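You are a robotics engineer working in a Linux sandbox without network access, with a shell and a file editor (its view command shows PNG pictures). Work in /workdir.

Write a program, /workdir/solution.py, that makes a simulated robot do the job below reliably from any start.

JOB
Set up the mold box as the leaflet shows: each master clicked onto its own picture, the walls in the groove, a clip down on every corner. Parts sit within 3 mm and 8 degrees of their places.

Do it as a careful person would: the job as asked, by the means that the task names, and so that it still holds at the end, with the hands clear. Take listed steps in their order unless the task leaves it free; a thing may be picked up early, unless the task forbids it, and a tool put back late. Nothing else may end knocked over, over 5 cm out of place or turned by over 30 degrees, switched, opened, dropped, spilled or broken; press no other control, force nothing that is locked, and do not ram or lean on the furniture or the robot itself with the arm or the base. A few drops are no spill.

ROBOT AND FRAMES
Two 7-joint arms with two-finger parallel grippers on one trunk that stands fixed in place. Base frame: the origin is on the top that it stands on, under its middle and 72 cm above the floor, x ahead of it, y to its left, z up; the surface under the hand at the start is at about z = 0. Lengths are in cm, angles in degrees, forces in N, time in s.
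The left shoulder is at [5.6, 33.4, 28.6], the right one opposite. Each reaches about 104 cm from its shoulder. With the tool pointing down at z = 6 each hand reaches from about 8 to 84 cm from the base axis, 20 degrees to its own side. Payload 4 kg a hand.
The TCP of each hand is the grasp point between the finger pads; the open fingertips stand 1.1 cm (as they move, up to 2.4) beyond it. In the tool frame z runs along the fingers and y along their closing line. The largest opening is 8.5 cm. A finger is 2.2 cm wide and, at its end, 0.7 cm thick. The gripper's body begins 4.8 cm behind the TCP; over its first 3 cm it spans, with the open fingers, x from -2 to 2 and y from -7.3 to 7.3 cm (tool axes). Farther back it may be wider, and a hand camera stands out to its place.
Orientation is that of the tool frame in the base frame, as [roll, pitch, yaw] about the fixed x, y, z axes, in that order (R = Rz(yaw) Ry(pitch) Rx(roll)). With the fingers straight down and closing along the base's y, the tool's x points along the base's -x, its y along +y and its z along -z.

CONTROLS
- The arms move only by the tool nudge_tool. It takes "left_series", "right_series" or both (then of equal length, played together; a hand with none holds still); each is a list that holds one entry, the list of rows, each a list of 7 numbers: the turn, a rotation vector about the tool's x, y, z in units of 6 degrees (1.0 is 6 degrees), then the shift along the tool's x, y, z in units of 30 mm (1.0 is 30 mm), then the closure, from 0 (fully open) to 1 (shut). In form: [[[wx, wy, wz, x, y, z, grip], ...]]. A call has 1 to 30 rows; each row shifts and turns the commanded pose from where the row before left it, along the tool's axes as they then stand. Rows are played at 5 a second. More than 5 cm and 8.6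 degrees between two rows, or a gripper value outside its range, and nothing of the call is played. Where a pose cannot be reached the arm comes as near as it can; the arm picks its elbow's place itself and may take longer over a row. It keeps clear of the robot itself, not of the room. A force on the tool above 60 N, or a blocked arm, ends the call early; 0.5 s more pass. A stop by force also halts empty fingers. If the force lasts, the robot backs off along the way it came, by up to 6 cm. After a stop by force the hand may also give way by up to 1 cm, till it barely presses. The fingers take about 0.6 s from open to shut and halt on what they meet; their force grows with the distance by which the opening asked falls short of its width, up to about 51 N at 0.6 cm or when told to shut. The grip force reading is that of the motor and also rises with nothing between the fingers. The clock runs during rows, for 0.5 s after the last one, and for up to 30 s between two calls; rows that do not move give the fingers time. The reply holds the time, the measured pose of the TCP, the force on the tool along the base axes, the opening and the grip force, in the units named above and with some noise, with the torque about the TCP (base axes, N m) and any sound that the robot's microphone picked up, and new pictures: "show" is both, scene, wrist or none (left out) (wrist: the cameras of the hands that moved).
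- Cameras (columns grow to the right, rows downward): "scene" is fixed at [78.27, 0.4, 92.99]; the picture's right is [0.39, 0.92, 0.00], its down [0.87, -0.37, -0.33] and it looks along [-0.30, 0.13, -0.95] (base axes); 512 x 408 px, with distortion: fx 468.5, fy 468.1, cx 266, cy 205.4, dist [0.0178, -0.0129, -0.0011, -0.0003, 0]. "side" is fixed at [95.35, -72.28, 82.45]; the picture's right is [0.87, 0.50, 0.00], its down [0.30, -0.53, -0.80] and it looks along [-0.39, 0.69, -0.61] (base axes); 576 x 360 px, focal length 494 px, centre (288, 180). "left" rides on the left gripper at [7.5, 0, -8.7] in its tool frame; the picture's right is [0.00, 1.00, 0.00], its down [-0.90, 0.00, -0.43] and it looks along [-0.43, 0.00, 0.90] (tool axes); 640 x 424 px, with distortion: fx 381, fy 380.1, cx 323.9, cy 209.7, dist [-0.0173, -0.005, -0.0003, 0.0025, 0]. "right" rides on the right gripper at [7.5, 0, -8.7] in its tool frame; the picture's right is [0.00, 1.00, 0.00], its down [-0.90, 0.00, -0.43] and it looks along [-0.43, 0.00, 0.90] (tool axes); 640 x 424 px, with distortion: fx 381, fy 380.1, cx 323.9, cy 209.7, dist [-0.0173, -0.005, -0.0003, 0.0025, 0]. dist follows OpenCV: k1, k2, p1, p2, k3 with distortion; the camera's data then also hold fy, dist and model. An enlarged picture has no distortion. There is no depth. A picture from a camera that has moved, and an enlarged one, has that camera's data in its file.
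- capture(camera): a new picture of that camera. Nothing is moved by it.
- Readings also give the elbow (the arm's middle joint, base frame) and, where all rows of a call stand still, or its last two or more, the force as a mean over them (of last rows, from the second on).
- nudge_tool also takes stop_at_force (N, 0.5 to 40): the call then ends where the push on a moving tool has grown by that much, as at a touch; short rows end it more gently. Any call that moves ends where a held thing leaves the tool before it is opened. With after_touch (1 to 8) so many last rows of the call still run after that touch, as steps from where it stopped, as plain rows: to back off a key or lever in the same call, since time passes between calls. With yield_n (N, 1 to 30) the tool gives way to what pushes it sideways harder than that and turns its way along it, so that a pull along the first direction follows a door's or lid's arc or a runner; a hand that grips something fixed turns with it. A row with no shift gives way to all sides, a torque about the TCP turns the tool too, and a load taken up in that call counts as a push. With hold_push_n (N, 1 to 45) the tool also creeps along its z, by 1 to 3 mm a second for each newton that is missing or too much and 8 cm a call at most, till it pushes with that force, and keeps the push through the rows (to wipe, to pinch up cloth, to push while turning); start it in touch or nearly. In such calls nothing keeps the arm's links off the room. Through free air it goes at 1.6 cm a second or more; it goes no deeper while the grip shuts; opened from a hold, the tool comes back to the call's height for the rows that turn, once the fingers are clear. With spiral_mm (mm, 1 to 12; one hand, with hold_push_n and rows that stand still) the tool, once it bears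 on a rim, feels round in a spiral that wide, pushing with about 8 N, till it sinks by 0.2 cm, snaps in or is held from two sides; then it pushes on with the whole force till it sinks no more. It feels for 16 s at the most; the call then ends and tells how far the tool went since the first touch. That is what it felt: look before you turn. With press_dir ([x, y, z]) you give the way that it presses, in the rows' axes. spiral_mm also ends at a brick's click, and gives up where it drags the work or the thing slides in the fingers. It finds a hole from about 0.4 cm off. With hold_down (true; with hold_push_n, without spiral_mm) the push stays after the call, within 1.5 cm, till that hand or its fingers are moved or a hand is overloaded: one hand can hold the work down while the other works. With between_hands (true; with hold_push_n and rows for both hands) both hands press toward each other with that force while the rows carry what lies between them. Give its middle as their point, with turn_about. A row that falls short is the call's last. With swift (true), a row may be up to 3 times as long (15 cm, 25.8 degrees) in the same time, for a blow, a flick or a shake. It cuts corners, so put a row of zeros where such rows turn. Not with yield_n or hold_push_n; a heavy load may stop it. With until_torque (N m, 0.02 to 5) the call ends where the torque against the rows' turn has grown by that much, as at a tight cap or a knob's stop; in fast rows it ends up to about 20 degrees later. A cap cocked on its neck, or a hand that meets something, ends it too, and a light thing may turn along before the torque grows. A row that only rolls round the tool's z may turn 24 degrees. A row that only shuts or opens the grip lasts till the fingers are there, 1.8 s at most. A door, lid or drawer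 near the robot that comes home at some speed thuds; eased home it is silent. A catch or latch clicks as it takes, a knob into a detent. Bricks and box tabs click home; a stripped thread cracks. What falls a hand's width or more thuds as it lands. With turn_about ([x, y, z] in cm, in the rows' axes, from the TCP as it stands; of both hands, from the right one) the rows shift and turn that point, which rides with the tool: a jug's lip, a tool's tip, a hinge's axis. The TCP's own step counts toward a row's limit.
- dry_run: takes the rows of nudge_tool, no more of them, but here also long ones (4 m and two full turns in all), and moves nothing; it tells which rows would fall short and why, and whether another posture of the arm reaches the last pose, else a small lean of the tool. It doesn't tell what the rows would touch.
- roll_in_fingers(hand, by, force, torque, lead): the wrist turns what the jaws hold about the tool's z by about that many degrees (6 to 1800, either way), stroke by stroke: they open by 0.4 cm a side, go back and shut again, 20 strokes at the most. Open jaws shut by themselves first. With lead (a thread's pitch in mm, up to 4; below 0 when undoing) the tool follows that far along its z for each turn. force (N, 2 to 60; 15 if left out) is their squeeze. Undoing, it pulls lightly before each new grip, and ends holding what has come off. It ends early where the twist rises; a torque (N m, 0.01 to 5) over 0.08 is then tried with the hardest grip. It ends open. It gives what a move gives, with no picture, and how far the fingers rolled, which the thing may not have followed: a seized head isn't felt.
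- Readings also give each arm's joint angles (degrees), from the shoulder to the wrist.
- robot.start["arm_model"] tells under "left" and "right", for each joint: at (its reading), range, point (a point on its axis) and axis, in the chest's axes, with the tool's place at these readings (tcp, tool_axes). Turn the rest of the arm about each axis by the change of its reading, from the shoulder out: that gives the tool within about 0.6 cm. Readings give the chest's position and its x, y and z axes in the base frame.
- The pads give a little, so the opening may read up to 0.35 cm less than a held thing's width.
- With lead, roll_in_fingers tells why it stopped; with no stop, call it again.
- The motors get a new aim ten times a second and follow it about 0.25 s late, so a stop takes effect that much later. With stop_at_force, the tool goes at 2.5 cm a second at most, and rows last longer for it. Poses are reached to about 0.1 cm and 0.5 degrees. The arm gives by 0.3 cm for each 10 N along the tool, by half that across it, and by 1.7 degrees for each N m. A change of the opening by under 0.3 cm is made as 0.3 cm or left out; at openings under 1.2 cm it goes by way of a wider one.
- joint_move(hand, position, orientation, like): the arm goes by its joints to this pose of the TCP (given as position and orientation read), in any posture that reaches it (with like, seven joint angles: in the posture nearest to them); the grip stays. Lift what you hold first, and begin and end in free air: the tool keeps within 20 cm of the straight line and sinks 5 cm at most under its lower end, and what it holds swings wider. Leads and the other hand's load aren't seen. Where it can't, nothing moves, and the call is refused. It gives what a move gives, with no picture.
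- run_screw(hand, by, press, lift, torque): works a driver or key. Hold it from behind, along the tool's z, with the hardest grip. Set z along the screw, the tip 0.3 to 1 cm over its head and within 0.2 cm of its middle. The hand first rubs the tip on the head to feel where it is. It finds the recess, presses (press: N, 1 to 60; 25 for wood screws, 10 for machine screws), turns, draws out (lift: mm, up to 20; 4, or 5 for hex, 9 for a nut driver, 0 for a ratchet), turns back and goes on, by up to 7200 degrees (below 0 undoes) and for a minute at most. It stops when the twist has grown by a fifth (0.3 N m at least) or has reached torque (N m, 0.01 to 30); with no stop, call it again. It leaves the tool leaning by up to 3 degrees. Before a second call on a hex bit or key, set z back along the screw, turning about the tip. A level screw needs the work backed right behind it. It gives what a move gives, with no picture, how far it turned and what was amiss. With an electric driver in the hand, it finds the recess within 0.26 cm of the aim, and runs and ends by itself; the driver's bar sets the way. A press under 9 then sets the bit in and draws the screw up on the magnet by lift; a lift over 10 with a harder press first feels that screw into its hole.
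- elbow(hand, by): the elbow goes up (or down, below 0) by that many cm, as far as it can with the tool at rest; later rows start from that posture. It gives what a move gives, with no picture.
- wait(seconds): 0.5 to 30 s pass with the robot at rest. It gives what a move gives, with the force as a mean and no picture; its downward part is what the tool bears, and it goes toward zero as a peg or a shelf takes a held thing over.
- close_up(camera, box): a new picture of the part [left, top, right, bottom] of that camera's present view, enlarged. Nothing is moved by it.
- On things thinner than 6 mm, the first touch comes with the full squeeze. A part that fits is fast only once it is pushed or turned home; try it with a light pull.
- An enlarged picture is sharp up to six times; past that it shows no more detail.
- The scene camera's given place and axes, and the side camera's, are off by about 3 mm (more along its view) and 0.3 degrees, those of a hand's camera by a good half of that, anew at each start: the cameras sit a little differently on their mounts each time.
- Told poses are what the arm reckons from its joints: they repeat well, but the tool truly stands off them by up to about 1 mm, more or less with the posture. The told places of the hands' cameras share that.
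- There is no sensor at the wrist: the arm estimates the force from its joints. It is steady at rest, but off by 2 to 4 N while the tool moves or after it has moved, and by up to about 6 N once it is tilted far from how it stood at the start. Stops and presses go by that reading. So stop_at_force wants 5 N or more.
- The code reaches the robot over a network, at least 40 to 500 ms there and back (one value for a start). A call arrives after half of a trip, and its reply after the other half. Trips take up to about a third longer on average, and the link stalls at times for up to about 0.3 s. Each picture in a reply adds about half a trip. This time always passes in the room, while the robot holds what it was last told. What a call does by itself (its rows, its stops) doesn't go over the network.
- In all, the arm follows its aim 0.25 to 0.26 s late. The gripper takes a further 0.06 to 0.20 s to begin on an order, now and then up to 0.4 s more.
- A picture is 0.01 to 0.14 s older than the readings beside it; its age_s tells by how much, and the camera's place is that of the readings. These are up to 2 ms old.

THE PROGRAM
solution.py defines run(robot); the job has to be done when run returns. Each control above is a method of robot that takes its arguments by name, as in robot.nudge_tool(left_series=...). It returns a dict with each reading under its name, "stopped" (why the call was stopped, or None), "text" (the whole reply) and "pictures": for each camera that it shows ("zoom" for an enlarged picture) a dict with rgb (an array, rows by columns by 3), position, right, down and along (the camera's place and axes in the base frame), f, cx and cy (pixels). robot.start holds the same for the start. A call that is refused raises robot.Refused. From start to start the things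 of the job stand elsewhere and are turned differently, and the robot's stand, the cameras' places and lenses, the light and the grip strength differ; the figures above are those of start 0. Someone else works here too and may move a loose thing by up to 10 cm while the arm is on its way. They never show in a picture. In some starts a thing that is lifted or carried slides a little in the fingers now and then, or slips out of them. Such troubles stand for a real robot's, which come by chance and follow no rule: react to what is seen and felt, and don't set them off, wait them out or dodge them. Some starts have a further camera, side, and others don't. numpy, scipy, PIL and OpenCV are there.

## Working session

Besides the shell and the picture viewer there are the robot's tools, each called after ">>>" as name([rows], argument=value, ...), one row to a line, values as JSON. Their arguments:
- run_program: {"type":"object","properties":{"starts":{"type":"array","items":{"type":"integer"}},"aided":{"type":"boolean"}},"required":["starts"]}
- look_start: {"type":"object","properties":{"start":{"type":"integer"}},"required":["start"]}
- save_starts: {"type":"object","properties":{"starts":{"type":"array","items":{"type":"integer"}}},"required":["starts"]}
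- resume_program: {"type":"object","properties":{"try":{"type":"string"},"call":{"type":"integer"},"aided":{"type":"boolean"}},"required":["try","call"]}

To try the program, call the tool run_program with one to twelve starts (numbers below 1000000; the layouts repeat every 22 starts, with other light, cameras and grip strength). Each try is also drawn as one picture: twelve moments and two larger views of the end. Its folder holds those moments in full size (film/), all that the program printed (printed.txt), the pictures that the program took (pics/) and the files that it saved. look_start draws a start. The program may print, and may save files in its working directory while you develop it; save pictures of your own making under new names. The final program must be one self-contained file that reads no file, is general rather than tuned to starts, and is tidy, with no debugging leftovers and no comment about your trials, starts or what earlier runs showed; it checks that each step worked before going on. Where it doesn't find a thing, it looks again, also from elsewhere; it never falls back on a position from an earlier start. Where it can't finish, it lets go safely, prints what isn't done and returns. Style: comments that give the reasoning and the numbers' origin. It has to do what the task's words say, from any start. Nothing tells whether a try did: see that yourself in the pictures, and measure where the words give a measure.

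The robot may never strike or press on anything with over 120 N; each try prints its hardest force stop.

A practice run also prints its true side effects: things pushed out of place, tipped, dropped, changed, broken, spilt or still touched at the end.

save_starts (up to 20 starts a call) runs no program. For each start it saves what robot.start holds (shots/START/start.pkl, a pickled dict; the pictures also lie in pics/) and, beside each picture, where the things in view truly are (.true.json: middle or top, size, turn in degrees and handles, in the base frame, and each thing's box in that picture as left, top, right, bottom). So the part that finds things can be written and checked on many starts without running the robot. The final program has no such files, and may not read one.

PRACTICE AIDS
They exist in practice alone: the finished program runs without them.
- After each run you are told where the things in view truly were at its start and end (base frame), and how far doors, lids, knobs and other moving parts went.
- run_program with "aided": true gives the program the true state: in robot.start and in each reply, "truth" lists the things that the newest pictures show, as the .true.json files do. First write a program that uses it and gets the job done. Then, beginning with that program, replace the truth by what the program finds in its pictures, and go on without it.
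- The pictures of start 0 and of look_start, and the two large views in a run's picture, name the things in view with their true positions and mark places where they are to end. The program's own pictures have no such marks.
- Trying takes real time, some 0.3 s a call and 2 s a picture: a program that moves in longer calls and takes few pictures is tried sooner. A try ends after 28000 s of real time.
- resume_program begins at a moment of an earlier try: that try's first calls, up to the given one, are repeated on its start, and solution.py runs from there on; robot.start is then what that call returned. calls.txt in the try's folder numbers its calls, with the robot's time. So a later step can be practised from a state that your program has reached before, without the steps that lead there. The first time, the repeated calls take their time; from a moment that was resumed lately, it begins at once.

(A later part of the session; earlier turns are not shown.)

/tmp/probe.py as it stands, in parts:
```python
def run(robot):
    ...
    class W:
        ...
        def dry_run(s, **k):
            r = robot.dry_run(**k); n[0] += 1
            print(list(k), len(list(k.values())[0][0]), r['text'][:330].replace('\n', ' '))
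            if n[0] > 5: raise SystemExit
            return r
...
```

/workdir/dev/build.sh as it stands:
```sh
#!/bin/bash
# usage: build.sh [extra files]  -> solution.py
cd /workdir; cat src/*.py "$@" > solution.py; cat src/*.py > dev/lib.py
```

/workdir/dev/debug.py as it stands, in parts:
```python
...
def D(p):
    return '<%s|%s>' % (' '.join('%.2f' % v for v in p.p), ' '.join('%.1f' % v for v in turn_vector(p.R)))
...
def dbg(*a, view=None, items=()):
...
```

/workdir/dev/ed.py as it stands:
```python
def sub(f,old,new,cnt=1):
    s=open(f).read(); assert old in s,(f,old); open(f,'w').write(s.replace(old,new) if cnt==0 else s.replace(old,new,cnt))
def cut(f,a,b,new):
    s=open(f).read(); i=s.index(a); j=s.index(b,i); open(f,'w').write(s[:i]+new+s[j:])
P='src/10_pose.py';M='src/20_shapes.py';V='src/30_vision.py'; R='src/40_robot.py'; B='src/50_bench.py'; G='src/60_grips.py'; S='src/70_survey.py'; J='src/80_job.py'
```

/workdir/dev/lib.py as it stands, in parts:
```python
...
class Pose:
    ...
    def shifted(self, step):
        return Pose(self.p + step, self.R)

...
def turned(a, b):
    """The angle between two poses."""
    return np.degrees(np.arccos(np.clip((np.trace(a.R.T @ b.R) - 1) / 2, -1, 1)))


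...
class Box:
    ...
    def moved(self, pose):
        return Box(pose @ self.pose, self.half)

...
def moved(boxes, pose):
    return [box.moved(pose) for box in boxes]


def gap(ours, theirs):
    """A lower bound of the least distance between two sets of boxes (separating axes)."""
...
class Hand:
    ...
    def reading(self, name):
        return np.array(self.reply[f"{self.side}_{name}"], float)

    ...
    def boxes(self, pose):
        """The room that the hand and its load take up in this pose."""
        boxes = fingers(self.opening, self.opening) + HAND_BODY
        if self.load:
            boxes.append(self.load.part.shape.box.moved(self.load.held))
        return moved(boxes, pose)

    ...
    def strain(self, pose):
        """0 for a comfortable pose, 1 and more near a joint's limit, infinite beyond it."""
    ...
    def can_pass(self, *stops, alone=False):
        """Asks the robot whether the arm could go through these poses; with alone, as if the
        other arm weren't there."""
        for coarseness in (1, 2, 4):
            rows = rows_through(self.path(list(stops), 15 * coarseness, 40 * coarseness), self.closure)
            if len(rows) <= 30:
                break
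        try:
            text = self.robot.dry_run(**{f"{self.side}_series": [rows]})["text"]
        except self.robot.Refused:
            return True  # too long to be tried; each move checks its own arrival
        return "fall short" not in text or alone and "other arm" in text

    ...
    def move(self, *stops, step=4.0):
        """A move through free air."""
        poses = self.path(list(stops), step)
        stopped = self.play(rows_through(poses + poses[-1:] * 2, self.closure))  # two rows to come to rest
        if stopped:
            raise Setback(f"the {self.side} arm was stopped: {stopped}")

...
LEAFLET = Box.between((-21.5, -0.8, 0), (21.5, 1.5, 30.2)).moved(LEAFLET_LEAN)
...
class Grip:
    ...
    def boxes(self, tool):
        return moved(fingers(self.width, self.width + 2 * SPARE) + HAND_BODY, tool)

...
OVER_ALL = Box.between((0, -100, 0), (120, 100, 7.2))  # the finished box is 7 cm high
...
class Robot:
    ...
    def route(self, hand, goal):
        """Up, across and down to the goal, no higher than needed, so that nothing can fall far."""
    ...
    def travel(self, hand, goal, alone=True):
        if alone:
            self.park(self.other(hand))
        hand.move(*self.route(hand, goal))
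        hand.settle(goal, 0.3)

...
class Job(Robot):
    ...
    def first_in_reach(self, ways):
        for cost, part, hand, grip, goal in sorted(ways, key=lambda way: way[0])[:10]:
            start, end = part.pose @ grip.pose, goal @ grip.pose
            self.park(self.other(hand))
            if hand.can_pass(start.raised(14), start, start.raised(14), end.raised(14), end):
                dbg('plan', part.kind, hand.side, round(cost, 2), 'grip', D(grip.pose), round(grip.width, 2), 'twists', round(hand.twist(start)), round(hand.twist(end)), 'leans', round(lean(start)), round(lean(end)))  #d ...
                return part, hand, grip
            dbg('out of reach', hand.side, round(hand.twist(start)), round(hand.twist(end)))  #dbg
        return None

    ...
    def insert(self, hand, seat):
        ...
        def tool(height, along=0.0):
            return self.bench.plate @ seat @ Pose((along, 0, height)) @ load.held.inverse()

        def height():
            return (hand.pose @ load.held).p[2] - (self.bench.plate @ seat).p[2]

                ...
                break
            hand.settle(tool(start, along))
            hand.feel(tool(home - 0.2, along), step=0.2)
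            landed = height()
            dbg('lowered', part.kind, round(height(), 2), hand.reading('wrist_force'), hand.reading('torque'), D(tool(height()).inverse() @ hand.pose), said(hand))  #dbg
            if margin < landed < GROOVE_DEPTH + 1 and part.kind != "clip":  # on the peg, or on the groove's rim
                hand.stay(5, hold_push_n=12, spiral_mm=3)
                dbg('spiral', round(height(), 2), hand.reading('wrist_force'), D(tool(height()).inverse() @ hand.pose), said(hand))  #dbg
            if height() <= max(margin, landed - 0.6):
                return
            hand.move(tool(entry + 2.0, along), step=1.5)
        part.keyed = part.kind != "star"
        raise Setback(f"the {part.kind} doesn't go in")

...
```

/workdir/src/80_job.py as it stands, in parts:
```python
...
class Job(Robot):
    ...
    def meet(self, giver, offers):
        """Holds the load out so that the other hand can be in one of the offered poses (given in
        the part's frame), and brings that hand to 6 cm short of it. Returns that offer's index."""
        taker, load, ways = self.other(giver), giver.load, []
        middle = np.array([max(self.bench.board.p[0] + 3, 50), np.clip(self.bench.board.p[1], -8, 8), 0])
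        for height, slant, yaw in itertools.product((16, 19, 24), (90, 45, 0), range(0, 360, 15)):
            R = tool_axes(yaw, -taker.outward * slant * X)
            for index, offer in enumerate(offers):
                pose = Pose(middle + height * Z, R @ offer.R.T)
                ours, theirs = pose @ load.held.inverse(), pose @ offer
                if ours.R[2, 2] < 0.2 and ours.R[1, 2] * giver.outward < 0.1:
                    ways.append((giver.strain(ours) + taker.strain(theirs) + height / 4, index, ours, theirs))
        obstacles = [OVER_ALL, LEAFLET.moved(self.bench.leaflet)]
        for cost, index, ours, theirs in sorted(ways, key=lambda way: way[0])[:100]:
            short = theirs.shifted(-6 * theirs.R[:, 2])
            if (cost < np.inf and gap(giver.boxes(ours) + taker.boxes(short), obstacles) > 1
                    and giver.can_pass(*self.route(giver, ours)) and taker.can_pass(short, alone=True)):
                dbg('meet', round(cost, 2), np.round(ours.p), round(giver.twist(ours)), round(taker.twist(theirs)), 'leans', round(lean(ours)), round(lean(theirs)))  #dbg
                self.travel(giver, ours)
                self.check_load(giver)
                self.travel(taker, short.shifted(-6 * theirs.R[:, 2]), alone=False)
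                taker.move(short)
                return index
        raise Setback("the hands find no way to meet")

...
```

```bash
cd /workdir && for s in 9 20 1 0; do echo == $s; grep -h "lowered.*wall\|spiral\|SETBACK\|meet" runs/025_start$s/log.txt | cut -c1-260; done; sed -n 14,30p runs/025_start9/log.txt | cut -c1-200
```

```text
== 9
#58 114s SETBACK the hands find no way to meet [(2.85, ), (8.53, )] 
#94 163s meet 4.0 [52. -2. 16.] 79 60 leans 90 90 
#217 348s lowered long wall 0.84 [1.2 0.5 1. ] [-0.1   0.26 -0.03] <0.05 -0.01 0.00|-0.3 -0.1 0.2>  
#218 355s   > nudge_tool {hold_push_n: 12, spiral_mm: 3} [stopped in row 5 (right hand): it sank and bears again, or is held from two sides; the com] 
#218 355s spiral 0.04 [1.  1.9 0.5] <-0.27 -0.01 -0.00|0.0 -0.3 -0.8> the right tool went since the first touch: [-0.03, -0.35, -0.8] / stopped in row 5 (right hand): it sank and bears again, or is held fro 
#242 387s lowered long wall 0.76 [ 1.   0.9 -0.7] [-0.23  0.23  0.06] <0.02 0.12 -0.00|-0.2 0.1 -0.1>  
#243 390s   > nudge_tool {hold_push_n: 12, spiral_mm: 3} [stopped in row 5 (right hand): it sank and bears again, or is held from two sides; the com] 
#243 390s spiral -0.04 [ 1.7  1.5 -0.4] <-0.02 0.03 -0.00|0.0 0.1 -0.1> the right tool went since the first touch: [-0.1, -0.06, -0.8] / stopped in row 5 (right hand): it sank and bears again, or is held fro 
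#265 422s lowered short wall 0.75 [ 1.2 -0.1 -0.6] [-0.09  0.3   0.19] <0.06 -0.03 0.00|0.1 -0.0 -0.3>  
#266 427s   > nudge_tool {hold_push_n: 12, spiral_mm: 3} [stopped in row 5 (right hand): it sank and bears again, or is held from two sides; the com] 
#266 427s spiral -0.04 [ 0.7  0.3 -1. ] <-0.16 0.19 -0.00|0.2 -0.0 0.3> the right tool went since the first touch: [-0.22, -0.19, -0.79] / stopped in row 5 (right hand): it sank and bears again, or is held fro 
#289 466s lowered short wall 0.84 [-0.7  0.7  0. ] [-0.02 -0.08  0.04] <0.01 -0.05 0.00|0.0 0.1 0.3>  
#290 472s   > nudge_tool {hold_push_n: 12, spiral_mm: 3} [stopped in row 5 (left hand): it sank and bears again, or is held from two sides; the comm] 
#290 472s spiral -0.02 [-0.7  0.2 -0.2] <0.23 0.21 -0.00|0.2 0.1 -0.0> the left tool went since the first touch: [0.23, -0.23, -0.8] / stopped in row 5 (left hand): it sank and bears again, or is held from 
== 20
#52 116s meet 4.0 [52. -2. 16.] 78 61 leans 90 90 
#181 304s lowered long wall 0.75 [-1.8  0.1  3.2] [-0.16 -0.33 -0.02] <0.05 0.03 -0.00|0.1 -0.0 -0.0>  
#182 308s   > nudge_tool {hold_push_n: 12, spiral_mm: 3} [stopped in row 5 (right hand): it sank and bears again, or is held from two sides; the com] 
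#182 308s spiral -0.05 [ 0.5 -0.8  1.9] <0.18 0.05 -0.00|0.1 -0.0 -0.0> the right tool went since the first touch: [0.01, 0.11, -0.8] / stopped in row 5 (right hand): it sank and bears again, or is held fro 
#211 346s lowered long wall 0.86 [0.4 1.3 2.4] [-0.13 -0.05  0.08] <0.06 0.03 -0.00|-0.1 -0.1 -0.1>  
#212 353s   > nudge_tool {hold_push_n: 12, spiral_mm: 3} [stopped in row 5 (right hand): it sank and bears again, or is held from two sides; the com] 
#212 353s spiral 0.07 [-0.3 -0.6  4.2] <-0.46 0.08 0.00|0.0 -0.1 -0.5> the right tool went since the first touch: [0.05, -0.51, -0.8] / stopped in row 5 (right hand): it sank and bears again, or is held fro 
#236 390s lowered short wall 0.75 [ 1.1 -2.9  2.9] [0.44 0.05 0.18] <-0.06 -0.06 0.00|0.1 -0.0 0.2>  
#237 396s   > nudge_tool {hold_push_n: 12, spiral_mm: 3} [stopped in row 5 (right hand): it sank and bears again, or is held from two sides; the com] 
#237 396s spiral -0.04 [-0.5 -0.8  3.6] <0.16 0.37 -0.00|-0.2 -0.0 0.2> the right tool went since the first touch: [0.16, -0.47, -0.8] / stopped in row 5 (right hand): it sank and bears again, or is held fro 
#264 440s lowered short wall 0.83 [0.6 1.  2. ] [0.04 0.32 0.18] <-0.01 -0.07 0.00|0.1 0.1 -0.2>  
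#265 444s   > nudge_tool {hold_push_n: 12, spiral_mm: 3} [stopped in row 5 (left hand): it sank and bears again, or is held from two sides; the comm] 
#265 444s spiral 0.0 [1.  1.4 3.1] <-0.27 0.16 0.00|0.3 0.1 -0.4> the left tool went since the first touch: [-0.33, -0.18, -0.8] / stopped in row 5 (left hand): it sank and bears again, or is held from 
#375 598s SETBACK the clip slipped out of the fingers [(0.0, stopped in row 19 (left hand): the held thing left the tool; the comma), (0.0, )] 
#408 639s meet 4.45 [52.  2. 16.] 31 120 leans 90 90 
== 1
#49 114s meet 4.0 [52.  6. 16.] 80 60 leans 90 90 
#51 119s SETBACK the star slipped out of the fingers [(8.53, ), (0.0, heard: thud / stopped in row 10 (right hand): the held thing left the tool; the comm)] 
#81 152s meet 4.0 [52. 10. 16.] 96 122 leans 90 90 
#238 400s lowered long wall 0.78 [ 1.1 -1.4  1.8] [0.26 0.29 0.32] <0.08 0.00 -0.00|-0.1 -0.0 0.1>  
#239 404s   > nudge_tool {hold_push_n: 12, spiral_mm: 3} [stopped in row 5 (left hand): it sank and bears again, or is held from two sides; the comm] 
#239 404s spiral -0.05 [-0.2 -0.8 -0.6] <-0.06 -0.10 0.00|-0.4 -0.0 0.1> the left tool went since the first touch: [0.06, 0.11, -0.8] / stopped in row 5 (left hand): it sank and bears again, or is held from 
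#263 436s lowered long wall 0.79 [ 1.5 -0.6  1. ] [0.13 0.38 0.11] <0.02 -0.02 0.00|-0.1 -0.0 -0.1>  
#264 443s   > nudge_tool {hold_push_n: 12, spiral_mm: 3} [stopped in row 5 (left hand): it sank and bears again, or is held from two sides; the comm] 
#264 443s spiral -0.03 [-1.4 -1.2  2.7] <0.38 -0.15 -0.00|-0.3 -0.1 -1.0> the left tool went since the first touch: [0.11, -0.36, -0.8] / stopped in row 5 (left hand): it sank and bears again, or is held from 
#289 480s lowered short wall 0.76 [ 0.4 -3.2 -2.1] [0.55 0.18 0.07] <0.06 -0.01 0.00|-0.1 0.0 0.1>  
#290 487s   > nudge_tool {hold_push_n: 12, spiral_mm: 3} [stopped in row 5 (left hand): it sank and bears again, or is held from two sides; the comm] 
#290 487s spiral -0.03 [-0.2  0.7 -0.2] <0.14 0.35 0.00|0.2 0.0 0.2> the left tool went since the first touch: [0.07, -0.33, -0.8] / stopped in row 5 (left hand): it sank and bears again, or is held from 
#314 522s lowered short wall 0.79 [ 2.2 -3.3  0.5] [0.4  0.41 0.15] <0.03 0.04 0.00|-0.0 -0.0 -0.1>  
#315 526s   > nudge_tool {hold_push_n: 12, spiral_mm: 3} [stopped in row 5 (left hand): it sank and bears again, or is held from two sides; the comm] 
#315 526s spiral -0.03 [ 1.6 -3.5 -1. ] <-0.16 0.29 -0.00|-0.0 -0.0 -0.2> the left tool went since the first touch: [-0.2, -0.26, -0.8] / stopped in row 5 (left hand): it sank and bears again, or is held from 
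== 0
#48 112s meet 4.0 [52.  6. 16.] 67 60 leans 90 90 
#184 314s lowered long wall 0.76 [-2.   0.7 -0.1] [ 0.04 -0.28  0.07] <0.05 -0.01 0.00|-0.1 0.0 -0.1>  
#185 332s spiral 0.23 [-2.3  0.7  8.6] <-0.19 -0.36 0.01|-0.3 -4.0 -0.4> the left tool went since the first touch: [0.32, 0.23, -0.56] 
#209 362s lowered long wall 0.77 [0.2 0.9 1.6] [-0.14  0.11  0.03] <0.03 -0.05 0.00|0.0 0.0 -0.0>  
#210 367s   > nudge_tool {hold_push_n: 12, spiral_mm: 3} [stopped in row 5 (left hand): it sank and bears again, or is held from two sides; the comm] 
#210 367s spiral -0.05 [-0.6  0.6  0.5] <0.05 -0.21 0.00|-0.1 0.0 -0.0> the left tool went since the first touch: [0.14, 0.0, -0.8] / stopped in row 5 (left hand): it sank and bears again, or is held from 
#236 404s lowered short wall 0.81 [-0.5  0.3  1.7] [-0.05 -0.03 -0.02] <0.02 0.00 0.00|-0.3 -0.1 0.1>  
#237 410s   > nudge_tool {hold_push_n: 12, spiral_mm: 3} [stopped in row 5 (left hand): it sank and bears again, or is held from two sides; the comm] 
#237 410s spiral -0.01 [-0.7  1.8  2. ] <0.02 0.36 0.00|0.2 -0.1 -0.1> the left tool went since the first touch: [-0.01, -0.36, -0.8] / stopped in row 5 (left hand): it sank and bears again, or is held from 
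#261 445s lowered short wall 0.78 [-0.7  0.4  0.8] [-0.01 -0.12  0.01] <0.02 -0.02 0.00|0.0 0.0 0.2>  
#262 450s   > nudge_tool {hold_push_n: 12, spiral_mm: 3} [stopped in row 5 (left hand): it sank and bears again, or is held from two sides; the comm] 
#262 450s spiral -0.02 [-0.1  1.4  0.6] <0.07 0.14 0.00|0.0 0.0 0.2> the left tool went since the first touch: [0.03, -0.17, -0.8] / stopped in row 5 (left hand): it sank and bears again, or is held from 
#33 60s spot scene [64.4  6.5  2. ] (clip, (0.78), 22, <64.23 6.45 1.80|-0.0 -0.0 -89.4>, TRUE [64.4, 6.3, 1.8] y-90.0 t0) [o012]
#34 60s spot scene [34.9 -3.7  2. ] (drop, (0.9), 13, <34.99 -3.90 1.55|-0.0 0.0 -121.4>, TRUE [35.1, -4.0, 1.6] y-122.0 t0) [o013]
#35 60s spot scene [63.2 -7.5  2. ] (heart, (0.96), 14, <63.19 -7.91 1.55|-0.0 -0.0 2.5>, TRUE [63.3, -8.2, 1.6] y2.0 t0) [o014]
#36 60s plan star left 1.46 grip <0.14 0.05 2.13|145.6 -105.8 0.0> 2.86 twists 246 235 leans 0 0 
#39 106s sight left star ((0.97), 1, <38.71 -26.75 1.55|-0.0 -0.0 76.8>, <-0.21 -0.03 0.00|-0.0 -0.0 -0.1>) TRUE [38.6, -26.7, 1.6] y77.0 t0 [o015]
#41 108s near 0.97 <38.71 -26.75 1.54|-0.0 -0.0 76.8> <0.00 0.00 -0.01|-0.0 0.0 -0.0> [o016]
#43 111s gripped 2.85 2.86 38.2 [-0.1  0.6  0.1] 
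#44 111s load0 0.93 0.93 
#44 111s load 0.93 <0.01 -0.02 -0.00|-0.0 0.0 -0.3> 2.85 TRUE [38.6, -26.7, 1.6] y77.0 t0 <38.70 -26.78 1.53|-0.1 -0.0 76.7> [o017]
#58 114s SETBACK the hands find no way to meet [(2.85, ), (8.53, )] 
#63 125s load0 0.94 0.95 
#63 125s load 0.94 <0.01 0.00 0.00|-0.0 0.0 0.0> 2.85 TRUE [37.6, 9.2, 4.5] y90.0 t0 <37.78 9.12 4.54|-0.1 0.2 90.3> [o018]
#65 130s rested star <0.03 -0.02 -0.05|-0.2 -0.1 -0.0> TRUE [37.8, 9.2, 1.6] y90.0 t0 
#69 138s plate scene [(0.98)] 158 <0.00 0.00 0.00|0.0 0.0 -0.0> [o019]
#70 138s sight scene long wall ((0.68), (0.96), <43.55 -18.88 3.40|-0.0 0.0 90.3>, <-0.07 -0.00 0.00|0.0 -0.0 0.0>) TRUE [43.5, -19.0, 3.4] y90.0 t0 [o020]
#71 138s sight scene long wall ((0.65), (0.93), <50.54 -18.87 3.40|-0.0 -0.0 90.3>, <-0.01 -0.00 -0.00|0.0 -0.0 0.0>) TRUE [50.5, -19.0, 3.4] y90.0 t0 [o021]
#72 138s sight scene short wall ((0.68), (0.88), <43.81 22.55 3.40|0.0 0.0 0.4>, <0.01 -0.00 0.00|0.0 0.0 0.0>) TRUE [44.0, 22.5, 3.4] y-180.0 t0 [o022]
```

```bash
cd /workdir && sed -n 43,60p runs/025_start9/calls.txt | cut -c1-420; head -40 runs/025_start9/log.txt | grep -v spot | cut -c1-200 | head
```

```text
43 111.4 s nudge_tool
44 111.5 s close_up
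45 113.3 s nudge_tool
46 114.5 s nudge_tool
47 114.9 s dry_run
48 115.0 s dry_run
49 115.2 s dry_run
50 115.3 s dry_run
51 115.4 s dry_run
52 115.5 s dry_run
53 115.7 s dry_run
54 115.8 s dry_run
55 116.0 s dry_run
56 116.1 s dry_run
57 116.2 s dry_run
58 116.4 s dry_run
59 118.0 s nudge_tool
60 119.8 s nudge_tool
#5 10s plate scene [(0.98), (0.98), (0.84)] 158 <-0.10 -0.01 -0.18|0.0 0.0 0.3> [o001]
#12 27s calibrated <0.03 0.03 0.32|-0.1 0.1 -0.0> <50.01 -0.07 2.40|0.0 0.0 90.1> 0.8853279846602503 
#19 50s calibrated <-0.25 0.07 0.16|0.0 -0.1 -0.1> <49.89 0.12 2.40|0.0 0.0 90.3> 0.9467098329949154 
#21 60s plate scene [(0.27), (0.98), (0.85)] 158 <0.39 0.47 -0.18|0.0 0.0 -0.0> [o002]
#22 60s plate side [(0.61), (0.96), (0.86)] 138 <-0.52 -0.13 -0.20|0.0 0.0 -0.2> [o003]
#36 60s plan star left 1.46 grip <0.14 0.05 2.13|145.6 -105.8 0.0> 2.86 twists 246 235 leans 0 0 
#39 106s sight left star ((0.97), 1, <38.71 -26.75 1.55|-0.0 -0.0 76.8>, <-0.21 -0.03 0.00|-0.0 -0.0 -0.1>) TRUE [38.6, -26.7, 1.6] y77.0 t0 [o015]
#41 108s near 0.97 <38.71 -26.75 1.54|-0.0 -0.0 76.8> <0.00 0.00 -0.01|-0.0 0.0 -0.0> [o016]
#43 111s gripped 2.85 2.86 38.2 [-0.1  0.6  0.1] 
#44 111s load0 0.93 0.93 
```

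```bash
cd /workdir && sed -i 's/if n\[0\] > 5: raise SystemExit/if n[0] > 14: raise SystemExit/' /tmp/probe.py && dev/build.sh dev/debug.py /tmp/probe.py
```

```text
(no output)
```

>>> resume_program(try="025_start9", call=46, aided=true)

```text
start 9: the program ran to its end; ended at 115 s after 2 calls; force stops 0; side effects: mb star is still touched; picture: runs/026_start9/film.png
truly, at the start (base frame, cm): long wall middle [50.5, -19.0, 3.4], turned 90.0 degrees; long wall middle [43.5, -19.0, 3.4], turned 90.0 degrees; short wall middle [44.0, 15.5, 3.4], turned -180.0 degrees; short wall middle [44.0, 22.5, 3.4], turned -180.0 degrees; corner clip middle [64.4, 6.3, 1.8], turned -90.0 degrees; corner clip middle [58.6, 12.9, 1.8], turned 138.0 degrees; corner clip middle [47.1, -10.9, 1.8], turned -16.0 degrees; corner clip middle [41.3, 0.4, 1.8], turned 67.0 degrees; heart master middle [63.3, -8.2, 1.6], turned 2.0 degrees; star master middle [38.6, -26.7, 1.6], turned 77.0 degrees; drop master middle [35.1, -4.0, 1.6], turned -122.0 degrees; mold base plate middle [50.0, 0.0, 2.0], turned 90.0 degrees; mold kit board middle [49.0, 0.0, 1.2], turned 90.0 degrees; mold box leaflet middle [17.0, 2.7, 13.3], turned 91.0 degrees
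truly, at the end (base frame, cm): long wall middle [50.5, -19.0, 3.4], turned 90.0 degrees; long wall middle [43.5, -19.0, 3.4], turned 90.0 degrees; short wall middle [44.0, 15.5, 3.4], turned -180.0 degrees; short wall middle [44.0, 22.5, 3.4], turned -180.0 degrees; corner clip middle [64.4, 6.3, 1.8], turned -90.0 degrees; corner clip middle [58.6, 12.9, 1.8], turned 138.0 degrees; corner clip middle [47.1, -10.9, 1.8], turned -16.0 degrees; corner clip middle [41.3, 0.4, 1.8], turned 67.0 degrees; heart master middle [63.3, -8.2, 1.6], turned 2.0 degrees; star master middle [38.6, -26.7, 3.5], turned 77.0 degrees; drop master middle [35.1, -4.0, 1.6], turned -122.0 degrees; mold kit board middle [49.0, 0.0, 1.2], turned 90.0 degrees; mold base plate middle [50.0, 0.0, 2.0], turned 90.0 degrees; mold box leaflet middle [17.0, 2.7, 13.3], turned 91.0 degrees; night light kit board middle [42.2, -24.0, -38.1], turned 90.0 degrees
[ 70.1  66.1  28.3  44.2 -26.7  74.3 -54.5] [19.68 -3.1  45.39] [  2.    8.   19.1  88.3  -2.3  84.3 149. ] [ 42.06 -42.1   36.04]
['left_series'] 5 every row is in reach
['right_series'] 6 right hand would fall short: row 2, 3, 4, 5, 6 (row 2: the arm would meet the other arm; short by 1.4 cm and 6.0 degrees; no clear posture reaches the last pose from here; it does with the tool turned by [15.0, 0.0, -4.0] degrees about the base axes)
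```

```bash
cd /workdir && cat > /tmp/e.py <<'EOF'
from ed import *
sub(R,'''        return "fall short" not in text or alone''','''        if "fall short" in text: dbg('  dry', self.side, D(stops[-1]), text[:230])  #dbg
        return "fall short" not in text or alone''')
sub(J,"            if height() <= max(margin, landed - 0.6):\n","            # A wall that has turned the tool is in the groove with one end only.\n            if height() <= max(margin, landed - 0.6) and not (wall and turned(hand.pose, tool(0)) > 2.5):\n")
EOF
PYTHONPATH=dev:$PYTHONPATH python /tmp/e.py && cat > /tmp/stop.py <<'EOF'

_m = Job.meet
def _meet(self, giver, offers):
    dbg('leaflet', D(self.bench.leaflet), D(self.bench.board), D(giver.pose), giver.reading('joint angles'))
    try: _m(self, giver, offers)
    finally: raise SystemExit
Job.meet = _meet
EOF
dev/build.sh dev/debug.py /tmp/stop.py
```

```text
(no output)
```

>>> run_program(starts=[9], aided=true)

```text
start 9: the program ran to its end; ended at 129 s after 66 calls; force stops 0; side effects: mb star is still touched; picture: runs/027_start9/film.png
truly, at the start (base frame, cm): long wall middle [50.5, -19.0, 3.4], turned 90.0 degrees; long wall middle [43.5, -19.0, 3.4], turned 90.0 degrees; short wall middle [44.0, 15.5, 3.4], turned -180.0 degrees; short wall middle [44.0, 22.5, 3.4], turned -180.0 degrees; corner clip middle [64.4, 6.3, 1.8], turned -90.0 degrees; corner clip middle [58.6, 12.9, 1.8], turned 138.0 degrees; corner clip middle [47.1, -10.9, 1.8], turned -16.0 degrees; corner clip middle [41.3, 0.4, 1.8], turned 67.0 degrees; heart master middle [63.3, -8.2, 1.6], turned 2.0 degrees; star master middle [38.6, -26.7, 1.6], turned 77.0 degrees; drop master middle [35.1, -4.0, 1.6], turned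 -122.0 degrees; mold base plate middle [50.0, 0.0, 2.0], turned 90.0 degrees; mold kit board middle [49.0, 0.0, 1.2], turned 90.0 degrees; mold box leaflet middle [17.0, 2.7, 13.3], turned 91.0 degrees
truly, at the end (base frame, cm): long wall middle [50.5, -19.0, 3.4], turned 90.0 degrees; long wall middle [43.5, -19.0, 3.4], turned 90.0 degrees; short wall middle [44.0, 15.5, 3.4], turned -180.0 degrees; short wall middle [44.0, 22.5, 3.4], turned -180.0 degrees; corner clip middle [64.4, 6.3, 1.8], turned -90.0 degrees; corner clip middle [58.6, 12.9, 1.8], turned 138.0 degrees; corner clip middle [47.1, -10.9, 1.8], turned -16.0 degrees; corner clip middle [41.3, 0.4, 1.8], turned 67.0 degrees; heart master middle [63.3, -8.2, 1.6], turned 2.0 degrees; star master middle [38.6, -26.6, 3.5], turned 77.0 degrees; drop master middle [35.1, -4.0, 1.6], turned -122.0 degrees; mold kit board middle [49.0, 0.0, 1.2], turned 90.0 degrees; mold base plate middle [50.0, 0.0, 2.0], turned 90.0 degrees; mold box leaflet middle [17.0, 2.7, 13.3], turned 91.0 degrees; night light kit board middle [42.2, -24.0, -38.1], turned 90.0 degrees
```

```bash
cd /workdir && tail -22 runs/027_start9/log.txt | cut -c1-330; sed -n 36,42p runs/027_start9/calls.txt
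```

```text
#35 62s spot scene [63.2 -7.6  2. ] (heart, (0.96), 14, <63.19 -7.91 1.55|-0.0 -0.0 2.4>, TRUE [63.3, -8.2, 1.6] y2.0 t0) [o014]
#36 62s plan star left 1.46 grip <0.00 0.15 2.13|180.0 -0.0 0.0> 2.86 twists 246 235 leans 0 0 
#40 112s sight left star ((0.97), 1, <38.73 -26.78 1.55|-0.0 -0.0 4.8>, <-0.00 -0.26 -0.00|0.0 -0.0 -0.1>) TRUE [38.6, -26.7, 1.6] y77.0 t0 [o015]
#42 114s near 0.96 <38.73 -26.79 1.56|-0.0 -0.0 4.8> <0.00 -0.00 0.01|-0.0 -0.0 -0.0> [o016]
#49 123s gripped 2.85 2.86 38.6 [-0.5 -0.5  3.3] 
#50 123s load0 0.92 0.92 
#50 123s load 0.92 <-0.05 0.01 0.00|0.0 0.0 0.2> 2.85 TRUE [38.6, -26.7, 1.6] y77.0 t0 <38.74 -26.78 1.55|0.5 0.0 4.7> [o017]
#52 126s leaflet <26.24 2.60 0.00|0.0 0.0 90.2> <48.94 0.16 1.00|0.0 0.0 90.2> <38.82 -26.61 5.72|-179.2 -7.6 0.3> [ 70.1  66.6  29.2  43.  -27.3  75.7 -54.9] 
#53 126s   dry left <51.97 2.38 15.83|89.4 11.8 -12.0> left hand would fall short: row 2, 3, 4 (row 2: joint 4 at its end (1 is at the shoulder); short by 1.4 cm and 0.0 degrees; another posture of the arm reaches the last pose) 
#54 126s   dry left <52.05 2.38 15.86|89.5 -11.8 11.5> left hand would fall short: row 2, 3, 4 (row 2: joint 4 at its end (1 is at the shoulder); short by 1.4 cm and 0.0 degrees; another posture of the arm reaches the last pose) 
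#55 126s   dry left <52.10 2.38 15.94|85.0 -35.2 34.9> left hand would fall short: row 2, 3, 4 (row 2: joint 4 at its end (1 is at the shoulder); short by 1.4 cm and 0.0 degrees; another posture of the arm reaches the last pose) 
#56 126s   dry left <51.83 2.38 16.14|15.4 119.3 -119.3> left hand would fall short: row 2, 3, 4 (row 2: joint 4 at its end (1 is at the shoulder); short by 1.4 cm and 0.0 degrees; another posture of the arm reaches the last pose) 
#57 126s   dry left <52.01 2.38 15.84|90.0 0.0 -0.3> left hand would fall short: row 2, 3, 4 (row 2: joint 4 at its end (1 is at the shoulder); short by 1.4 cm and 0.0 degrees; another posture of the arm reaches the last pose) 
#58 126s   dry left <52.08 2.38 15.90|87.8 -23.5 23.3> left hand would fall short: row 2, 3, 4 (row 2: joint 4 at its end (1 is at the shoulder); short by 1.4 cm and 0.0 degrees; another posture of the arm reaches the last pose) 
#59 126s   dry left <52.05 2.38 15.86|89.5 -11.8 11.5> left hand would fall short: row 2, 3, 4 (row 2: joint 4 at its end (1 is at the shoulder); short by 1.4 cm and 0.0 degrees; another posture of the arm reaches the last pose) 
#60 126s   dry left <52.10 2.38 15.94|85.0 -35.2 34.9> left hand would fall short: row 2, 3, 4 (row 2: joint 4 at its end (1 is at the shoulder); short by 1.4 cm and 0.0 degrees; another posture of the arm reaches the last pose) 
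#61 126s   dry left <51.83 2.38 16.14|15.4 119.3 -119.3> left hand would fall short: row 2, 3, 4 (row 2: joint 4 at its end (1 is at the shoulder); short by 1.4 cm and 0.0 degrees; another posture of the arm reaches the last pose) 
#62 126s   dry left <51.97 2.38 15.83|89.4 11.8 -12.0> left hand would fall short: row 2, 3, 4 (row 2: joint 4 at its end (1 is at the shoulder); short by 1.4 cm and 0.0 degrees; another posture of the arm reaches the last pose) 
#63 126s   dry left <52.08 2.38 15.90|87.8 -23.5 23.3> left hand would fall short: row 2, 3, 4 (row 2: joint 4 at its end (1 is at the shoulder); short by 1.4 cm and 0.0 degrees; another posture of the arm reaches the last pose) 
#64 126s   dry left <52.01 2.38 15.84|90.0 0.0 -0.3> left hand would fall short: row 2, 3, 4 (row 2: joint 4 at its end (1 is at the shoulder); short by 1.4 cm and 0.0 degrees; another posture of the arm reaches the last pose) 
#65 126s   dry left <52.10 2.38 15.94|85.0 -35.2 34.9> left hand would fall short: row 2, 3, 4 (row 2: joint 4 at its end (1 is at the shoulder); short by 1.4 cm and 0.0 degrees; another posture of the arm reaches the last pose) 
#66 126s   dry left <51.83 2.38 16.14|15.4 119.3 -119.3> left hand would fall short: row 2, 3, 4 (row 2: joint 4 at its end (1 is at the shoulder); short by 1.4 cm and 0.0 degrees; another posture of the arm reaches the last pose) 
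36 103.5 s dry_run
37 105.2 s nudge_tool
38 110.5 s nudge_tool
39 111.8 s nudge_tool
40 111.9 s close_up
41 113.7 s nudge_tool
42 113.8 s close_up
```

```bash
cd /workdir && cat > /tmp/e.py <<'EOF'
from ed import *
cut(J,"                if ours.R[2, 2] < 0.2 and ours.R[1, 2] * giver.outward < 0.1:","                dbg('meet'",'''                if ours.R[2, 2] < 0.2 and ours.R[1, 2] * giver.outward < 0.1:
                    ways.append((giver.strain(ours) + taker.strain(theirs) + height / 4, index, ours,
                                 theirs.shifted(-6 * theirs.R[:, 2])))
        obstacles = [OVER_ALL, LEAFLET.moved(self.bench.leaflet)]
        ways = (way for way in sorted(ways, key=lambda way: way[0])
                if way[0] < np.inf and gap(giver.boxes(way[2]) + taker.boxes(way[3]), obstacles) > 1)
        for cost, index, ours, theirs in itertools.islice(ways, 40):
            if giver.can_pass(*self.route(giver, ours)) and taker.can_pass(theirs, alone=True):
''')
sub(J,'''                self.travel(taker, short.shifted(-6 * theirs.R[:, 2]), alone=False)
                taker.move(short)
''','''                self.travel(taker, theirs.shifted(-6 * theirs.R[:, 2]), alone=False)
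                taker.move(theirs)
''')
EOF
PYTHONPATH=dev:$PYTHONPATH python /tmp/e.py && sed -n '/def meet/,/def sight_offer/p' src/80_job.py; sed -n '/def drag/,/# Letting go/p' src/80_job.py
```

```text
    def meet(self, giver, offers):
        """Holds the load out so that the other hand can be in one of the offered poses (given in
        the part's frame), and brings that hand to 6 cm short of it. Returns that offer's index."""
        taker, load, ways = self.other(giver), giver.load, []
        middle = np.array([max(self.bench.board.p[0] + 3, 50), np.clip(self.bench.board.p[1], -8, 8), 0])
        for height, slant, yaw in itertools.product((16, 19, 24), (90, 45, 0), range(0, 360, 15)):
            R = tool_axes(yaw, -taker.outward * slant * X)
            for index, offer in enumerate(offers):
                pose = Pose(middle + height * Z, R @ offer.R.T)
                ours, theirs = pose @ load.held.inverse(), pose @ offer
                if ours.R[2, 2] < 0.2 and ours.R[1, 2] * giver.outward < 0.1:
                    ways.append((giver.strain(ours) + taker.strain(theirs) + height / 4, index, ours,
                                 theirs.shifted(-6 * theirs.R[:, 2])))
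        obstacles = [OVER_ALL, LEAFLET.moved(self.bench.leaflet)]
        ways = (way for way in sorted(ways, key=lambda way: way[0])
                if way[0] < np.inf and gap(giver.boxes(way[2]) + taker.boxes(way[3]), obstacles) > 1)
        for cost, index, ours, theirs in itertools.islice(ways, 40):
            if giver.can_pass(*self.route(giver, ours)) and taker.can_pass(theirs, alone=True):
                dbg('meet', round(cost, 2), np.round(ours.p), round(giver.twist(ours)), round(taker.twist(theirs)), 'leans', round(lean(ours)), round(lean(theirs)))  #dbg
                self.travel(giver, ours)
                self.check_load(giver)
                self.travel(taker, theirs.shifted(-6 * theirs.R[:, 2]), alone=False)
                taker.move(theirs)
                return index
        raise Setback("the hands find no way to meet")

    def sight_offer(self, giver):
    def drag(self, part):
        """Slides a part that can't be gripped where it lies, with the shut fingertips on top of it."""
        step = self.way_out(part)
        if step is None or part.kind in WALLS and upright(part.pose) or self.bench.hover(part.shape, part.pose) > 1.5:
            return False
        top = np.array([*part.pose.p[:2], part.pose(part.shape.corners)[:, 2].max() + fingertip(0)])
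        ways = [(hand.strain(tool) + hand.strain(tool.shifted(step)), hand, tool)
                for hand in self.hands for twist in range(40, 281, 20) for tool in [hand.facing(top, twist)]
                if self.bench.clearance(moved(fingers(0, 0) + HAND_BODY, tool), part) > 0
                and self.bench.clearance(moved(fingers(0, 0) + HAND_BODY, tool.shifted(step)), part) > 0]
        cost, hand, tool = min(ways, key=lambda way: way[0], default=(np.inf, None, None))
        if cost == np.inf:
            return False
        hand.jaws(0)
        self.travel(hand, tool.shifted(1.5 * Z))
        hand.feel(Pose(part.pose.p + (fingertip(0) - 0.3) * Z, tool.R))
        hand.play(rows_through(hand.path([hand.pose.shifted(step)], 0.5), hand.closure), hold_push_n=8)
        dbg('dragged', part.kind, np.round(step, 1), D(tool.inverse() @ hand.pose), said(hand), truth(part.kind, part.pose))  #dbg
        hand.move(hand.pose.shifted(3 * Z), step=1.5)
        part.pose = part.pose.shifted(step)
        return True

    # Letting go
```

```bash
cd /workdir && cat > /tmp/e.py <<'EOF'
from ed import *
sub(J,"for cost, index, ours, theirs in itertools.islice(ways, 40):","for _, index, ours, theirs in itertools.islice(ways, 40):")
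sub(J,"dbg('meet', round(cost, 2),","dbg('meet', round(_, 2),")
sub(J,"for cost, part, hand, grip, goal in sorted(ways, key=lambda way: way[0])[:10]:","for _, part, hand, grip, goal in sorted(ways, key=lambda way: way[0])[:10]:")
sub(J,"hand.side, round(cost, 2), 'grip'","hand.side, round(_, 2), 'grip'")
EOF
PYTHONPATH=dev:$PYTHONPATH python /tmp/e.py
cat > dev/final.sh <<'EOF'
#!/bin/bash
# the program without its debugging lines -> solution.py
cd /workdir; cat src/*.py > dev/lib.py; grep -v '#dbg$' dev/lib.py > solution.py; python -c "import ast;ast.parse(open('solution.py').read())"
EOF
chmod +x dev/final.sh; dev/final.sh; wc solution.py; python -m pyflakes solution.py 2>&1 | head; python -m pycodestyle --version 2>&1 | head -1
cat > /tmp/unused.py <<'EOF'
import ast,re,collections
s=open('/workdir/solution.py').read(); t=ast.parse(s)
names=collections.Counter(re.findall(r'[A-Za-z_]\w*',re.sub(r'#.*','',s)))
for n in ast.walk(t):
    if isinstance(n,(ast.FunctionDef,ast.ClassDef)) and names[n.name]<2: print('unused def',n.name)
    if isinstance(n,ast.Attribute) and isinstance(n.ctx,ast.Store) and names[n.attr]<2: print('unused attr',n.attr)
    if isinstance(n,ast.Import):
        for a in n.names:
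            if names[(a.asname or a.name)]<2: print('unused import',a.name)
    if isinstance(n,ast.FunctionDef):
        st={x.id for x in ast.walk(n) if isinstance(x,ast.Name) and isinstance(x.ctx,ast.Store)}|{a.arg for a in n.args.args}
        ld={x.id for x in ast.walk(n) if isinstance(x,ast.Name) and isinstance(x.ctx,ast.Load)}
        if st-ld-{'_','self'}: print('unused local',n.name,st-ld-{'_','self'})
        if 'self' in st and 'self' not in ld: print('no self use',n.name)
for n in t.body:
    if isinstance(n,ast.Assign):
        for x in ast.walk(n):
            if isinstance(x,ast.Name) and isinstance(x.ctx,ast.Store) and names[x.id]<2: print('unused const',x.id)
import builtins
defined={x.id for x in ast.walk(t) if isinstance(x,ast.Name) and isinstance(x.ctx,ast.Store)}|{n.name for n in ast.walk(t) if isinstance(n,(ast.FunctionDef,ast.ClassDef))}|{a.arg for n in ast.walk(t) if isinstance(n,ast.arguments) for a in n.args+n.kwonlyargs+[x for x in(n.vararg,n.kwarg) if x]}|set(dir(builtins))|{(a.asname or a.name) for n in ast.walk(t) if isinstance(n,(ast.Import,ast.ImportFrom)) for a in n.names}|{n.name for n in ast.walk(t) if isinstance(n,ast.ExceptHandler)}
print('undefined',{x.id for x in ast.walk(t) if isinstance(x,ast.Name)}-defined)
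print('line lengths',collections.Counter(len(l)//10*10 for l in s.split('\n') if len(l)>100))
EOF
python /tmp/unused.py
```

```text
 2005 11794 98511 solution.py
python3.13: No module named pyflakes
python3.13: No module named pycodestyle
unused def __matmul__
unused def __call__
no self use find_plate
no self use ease
no self use press
undefined set()
line lengths Counter({100: 73, 110: 39, 120: 19, 130: 2})
```

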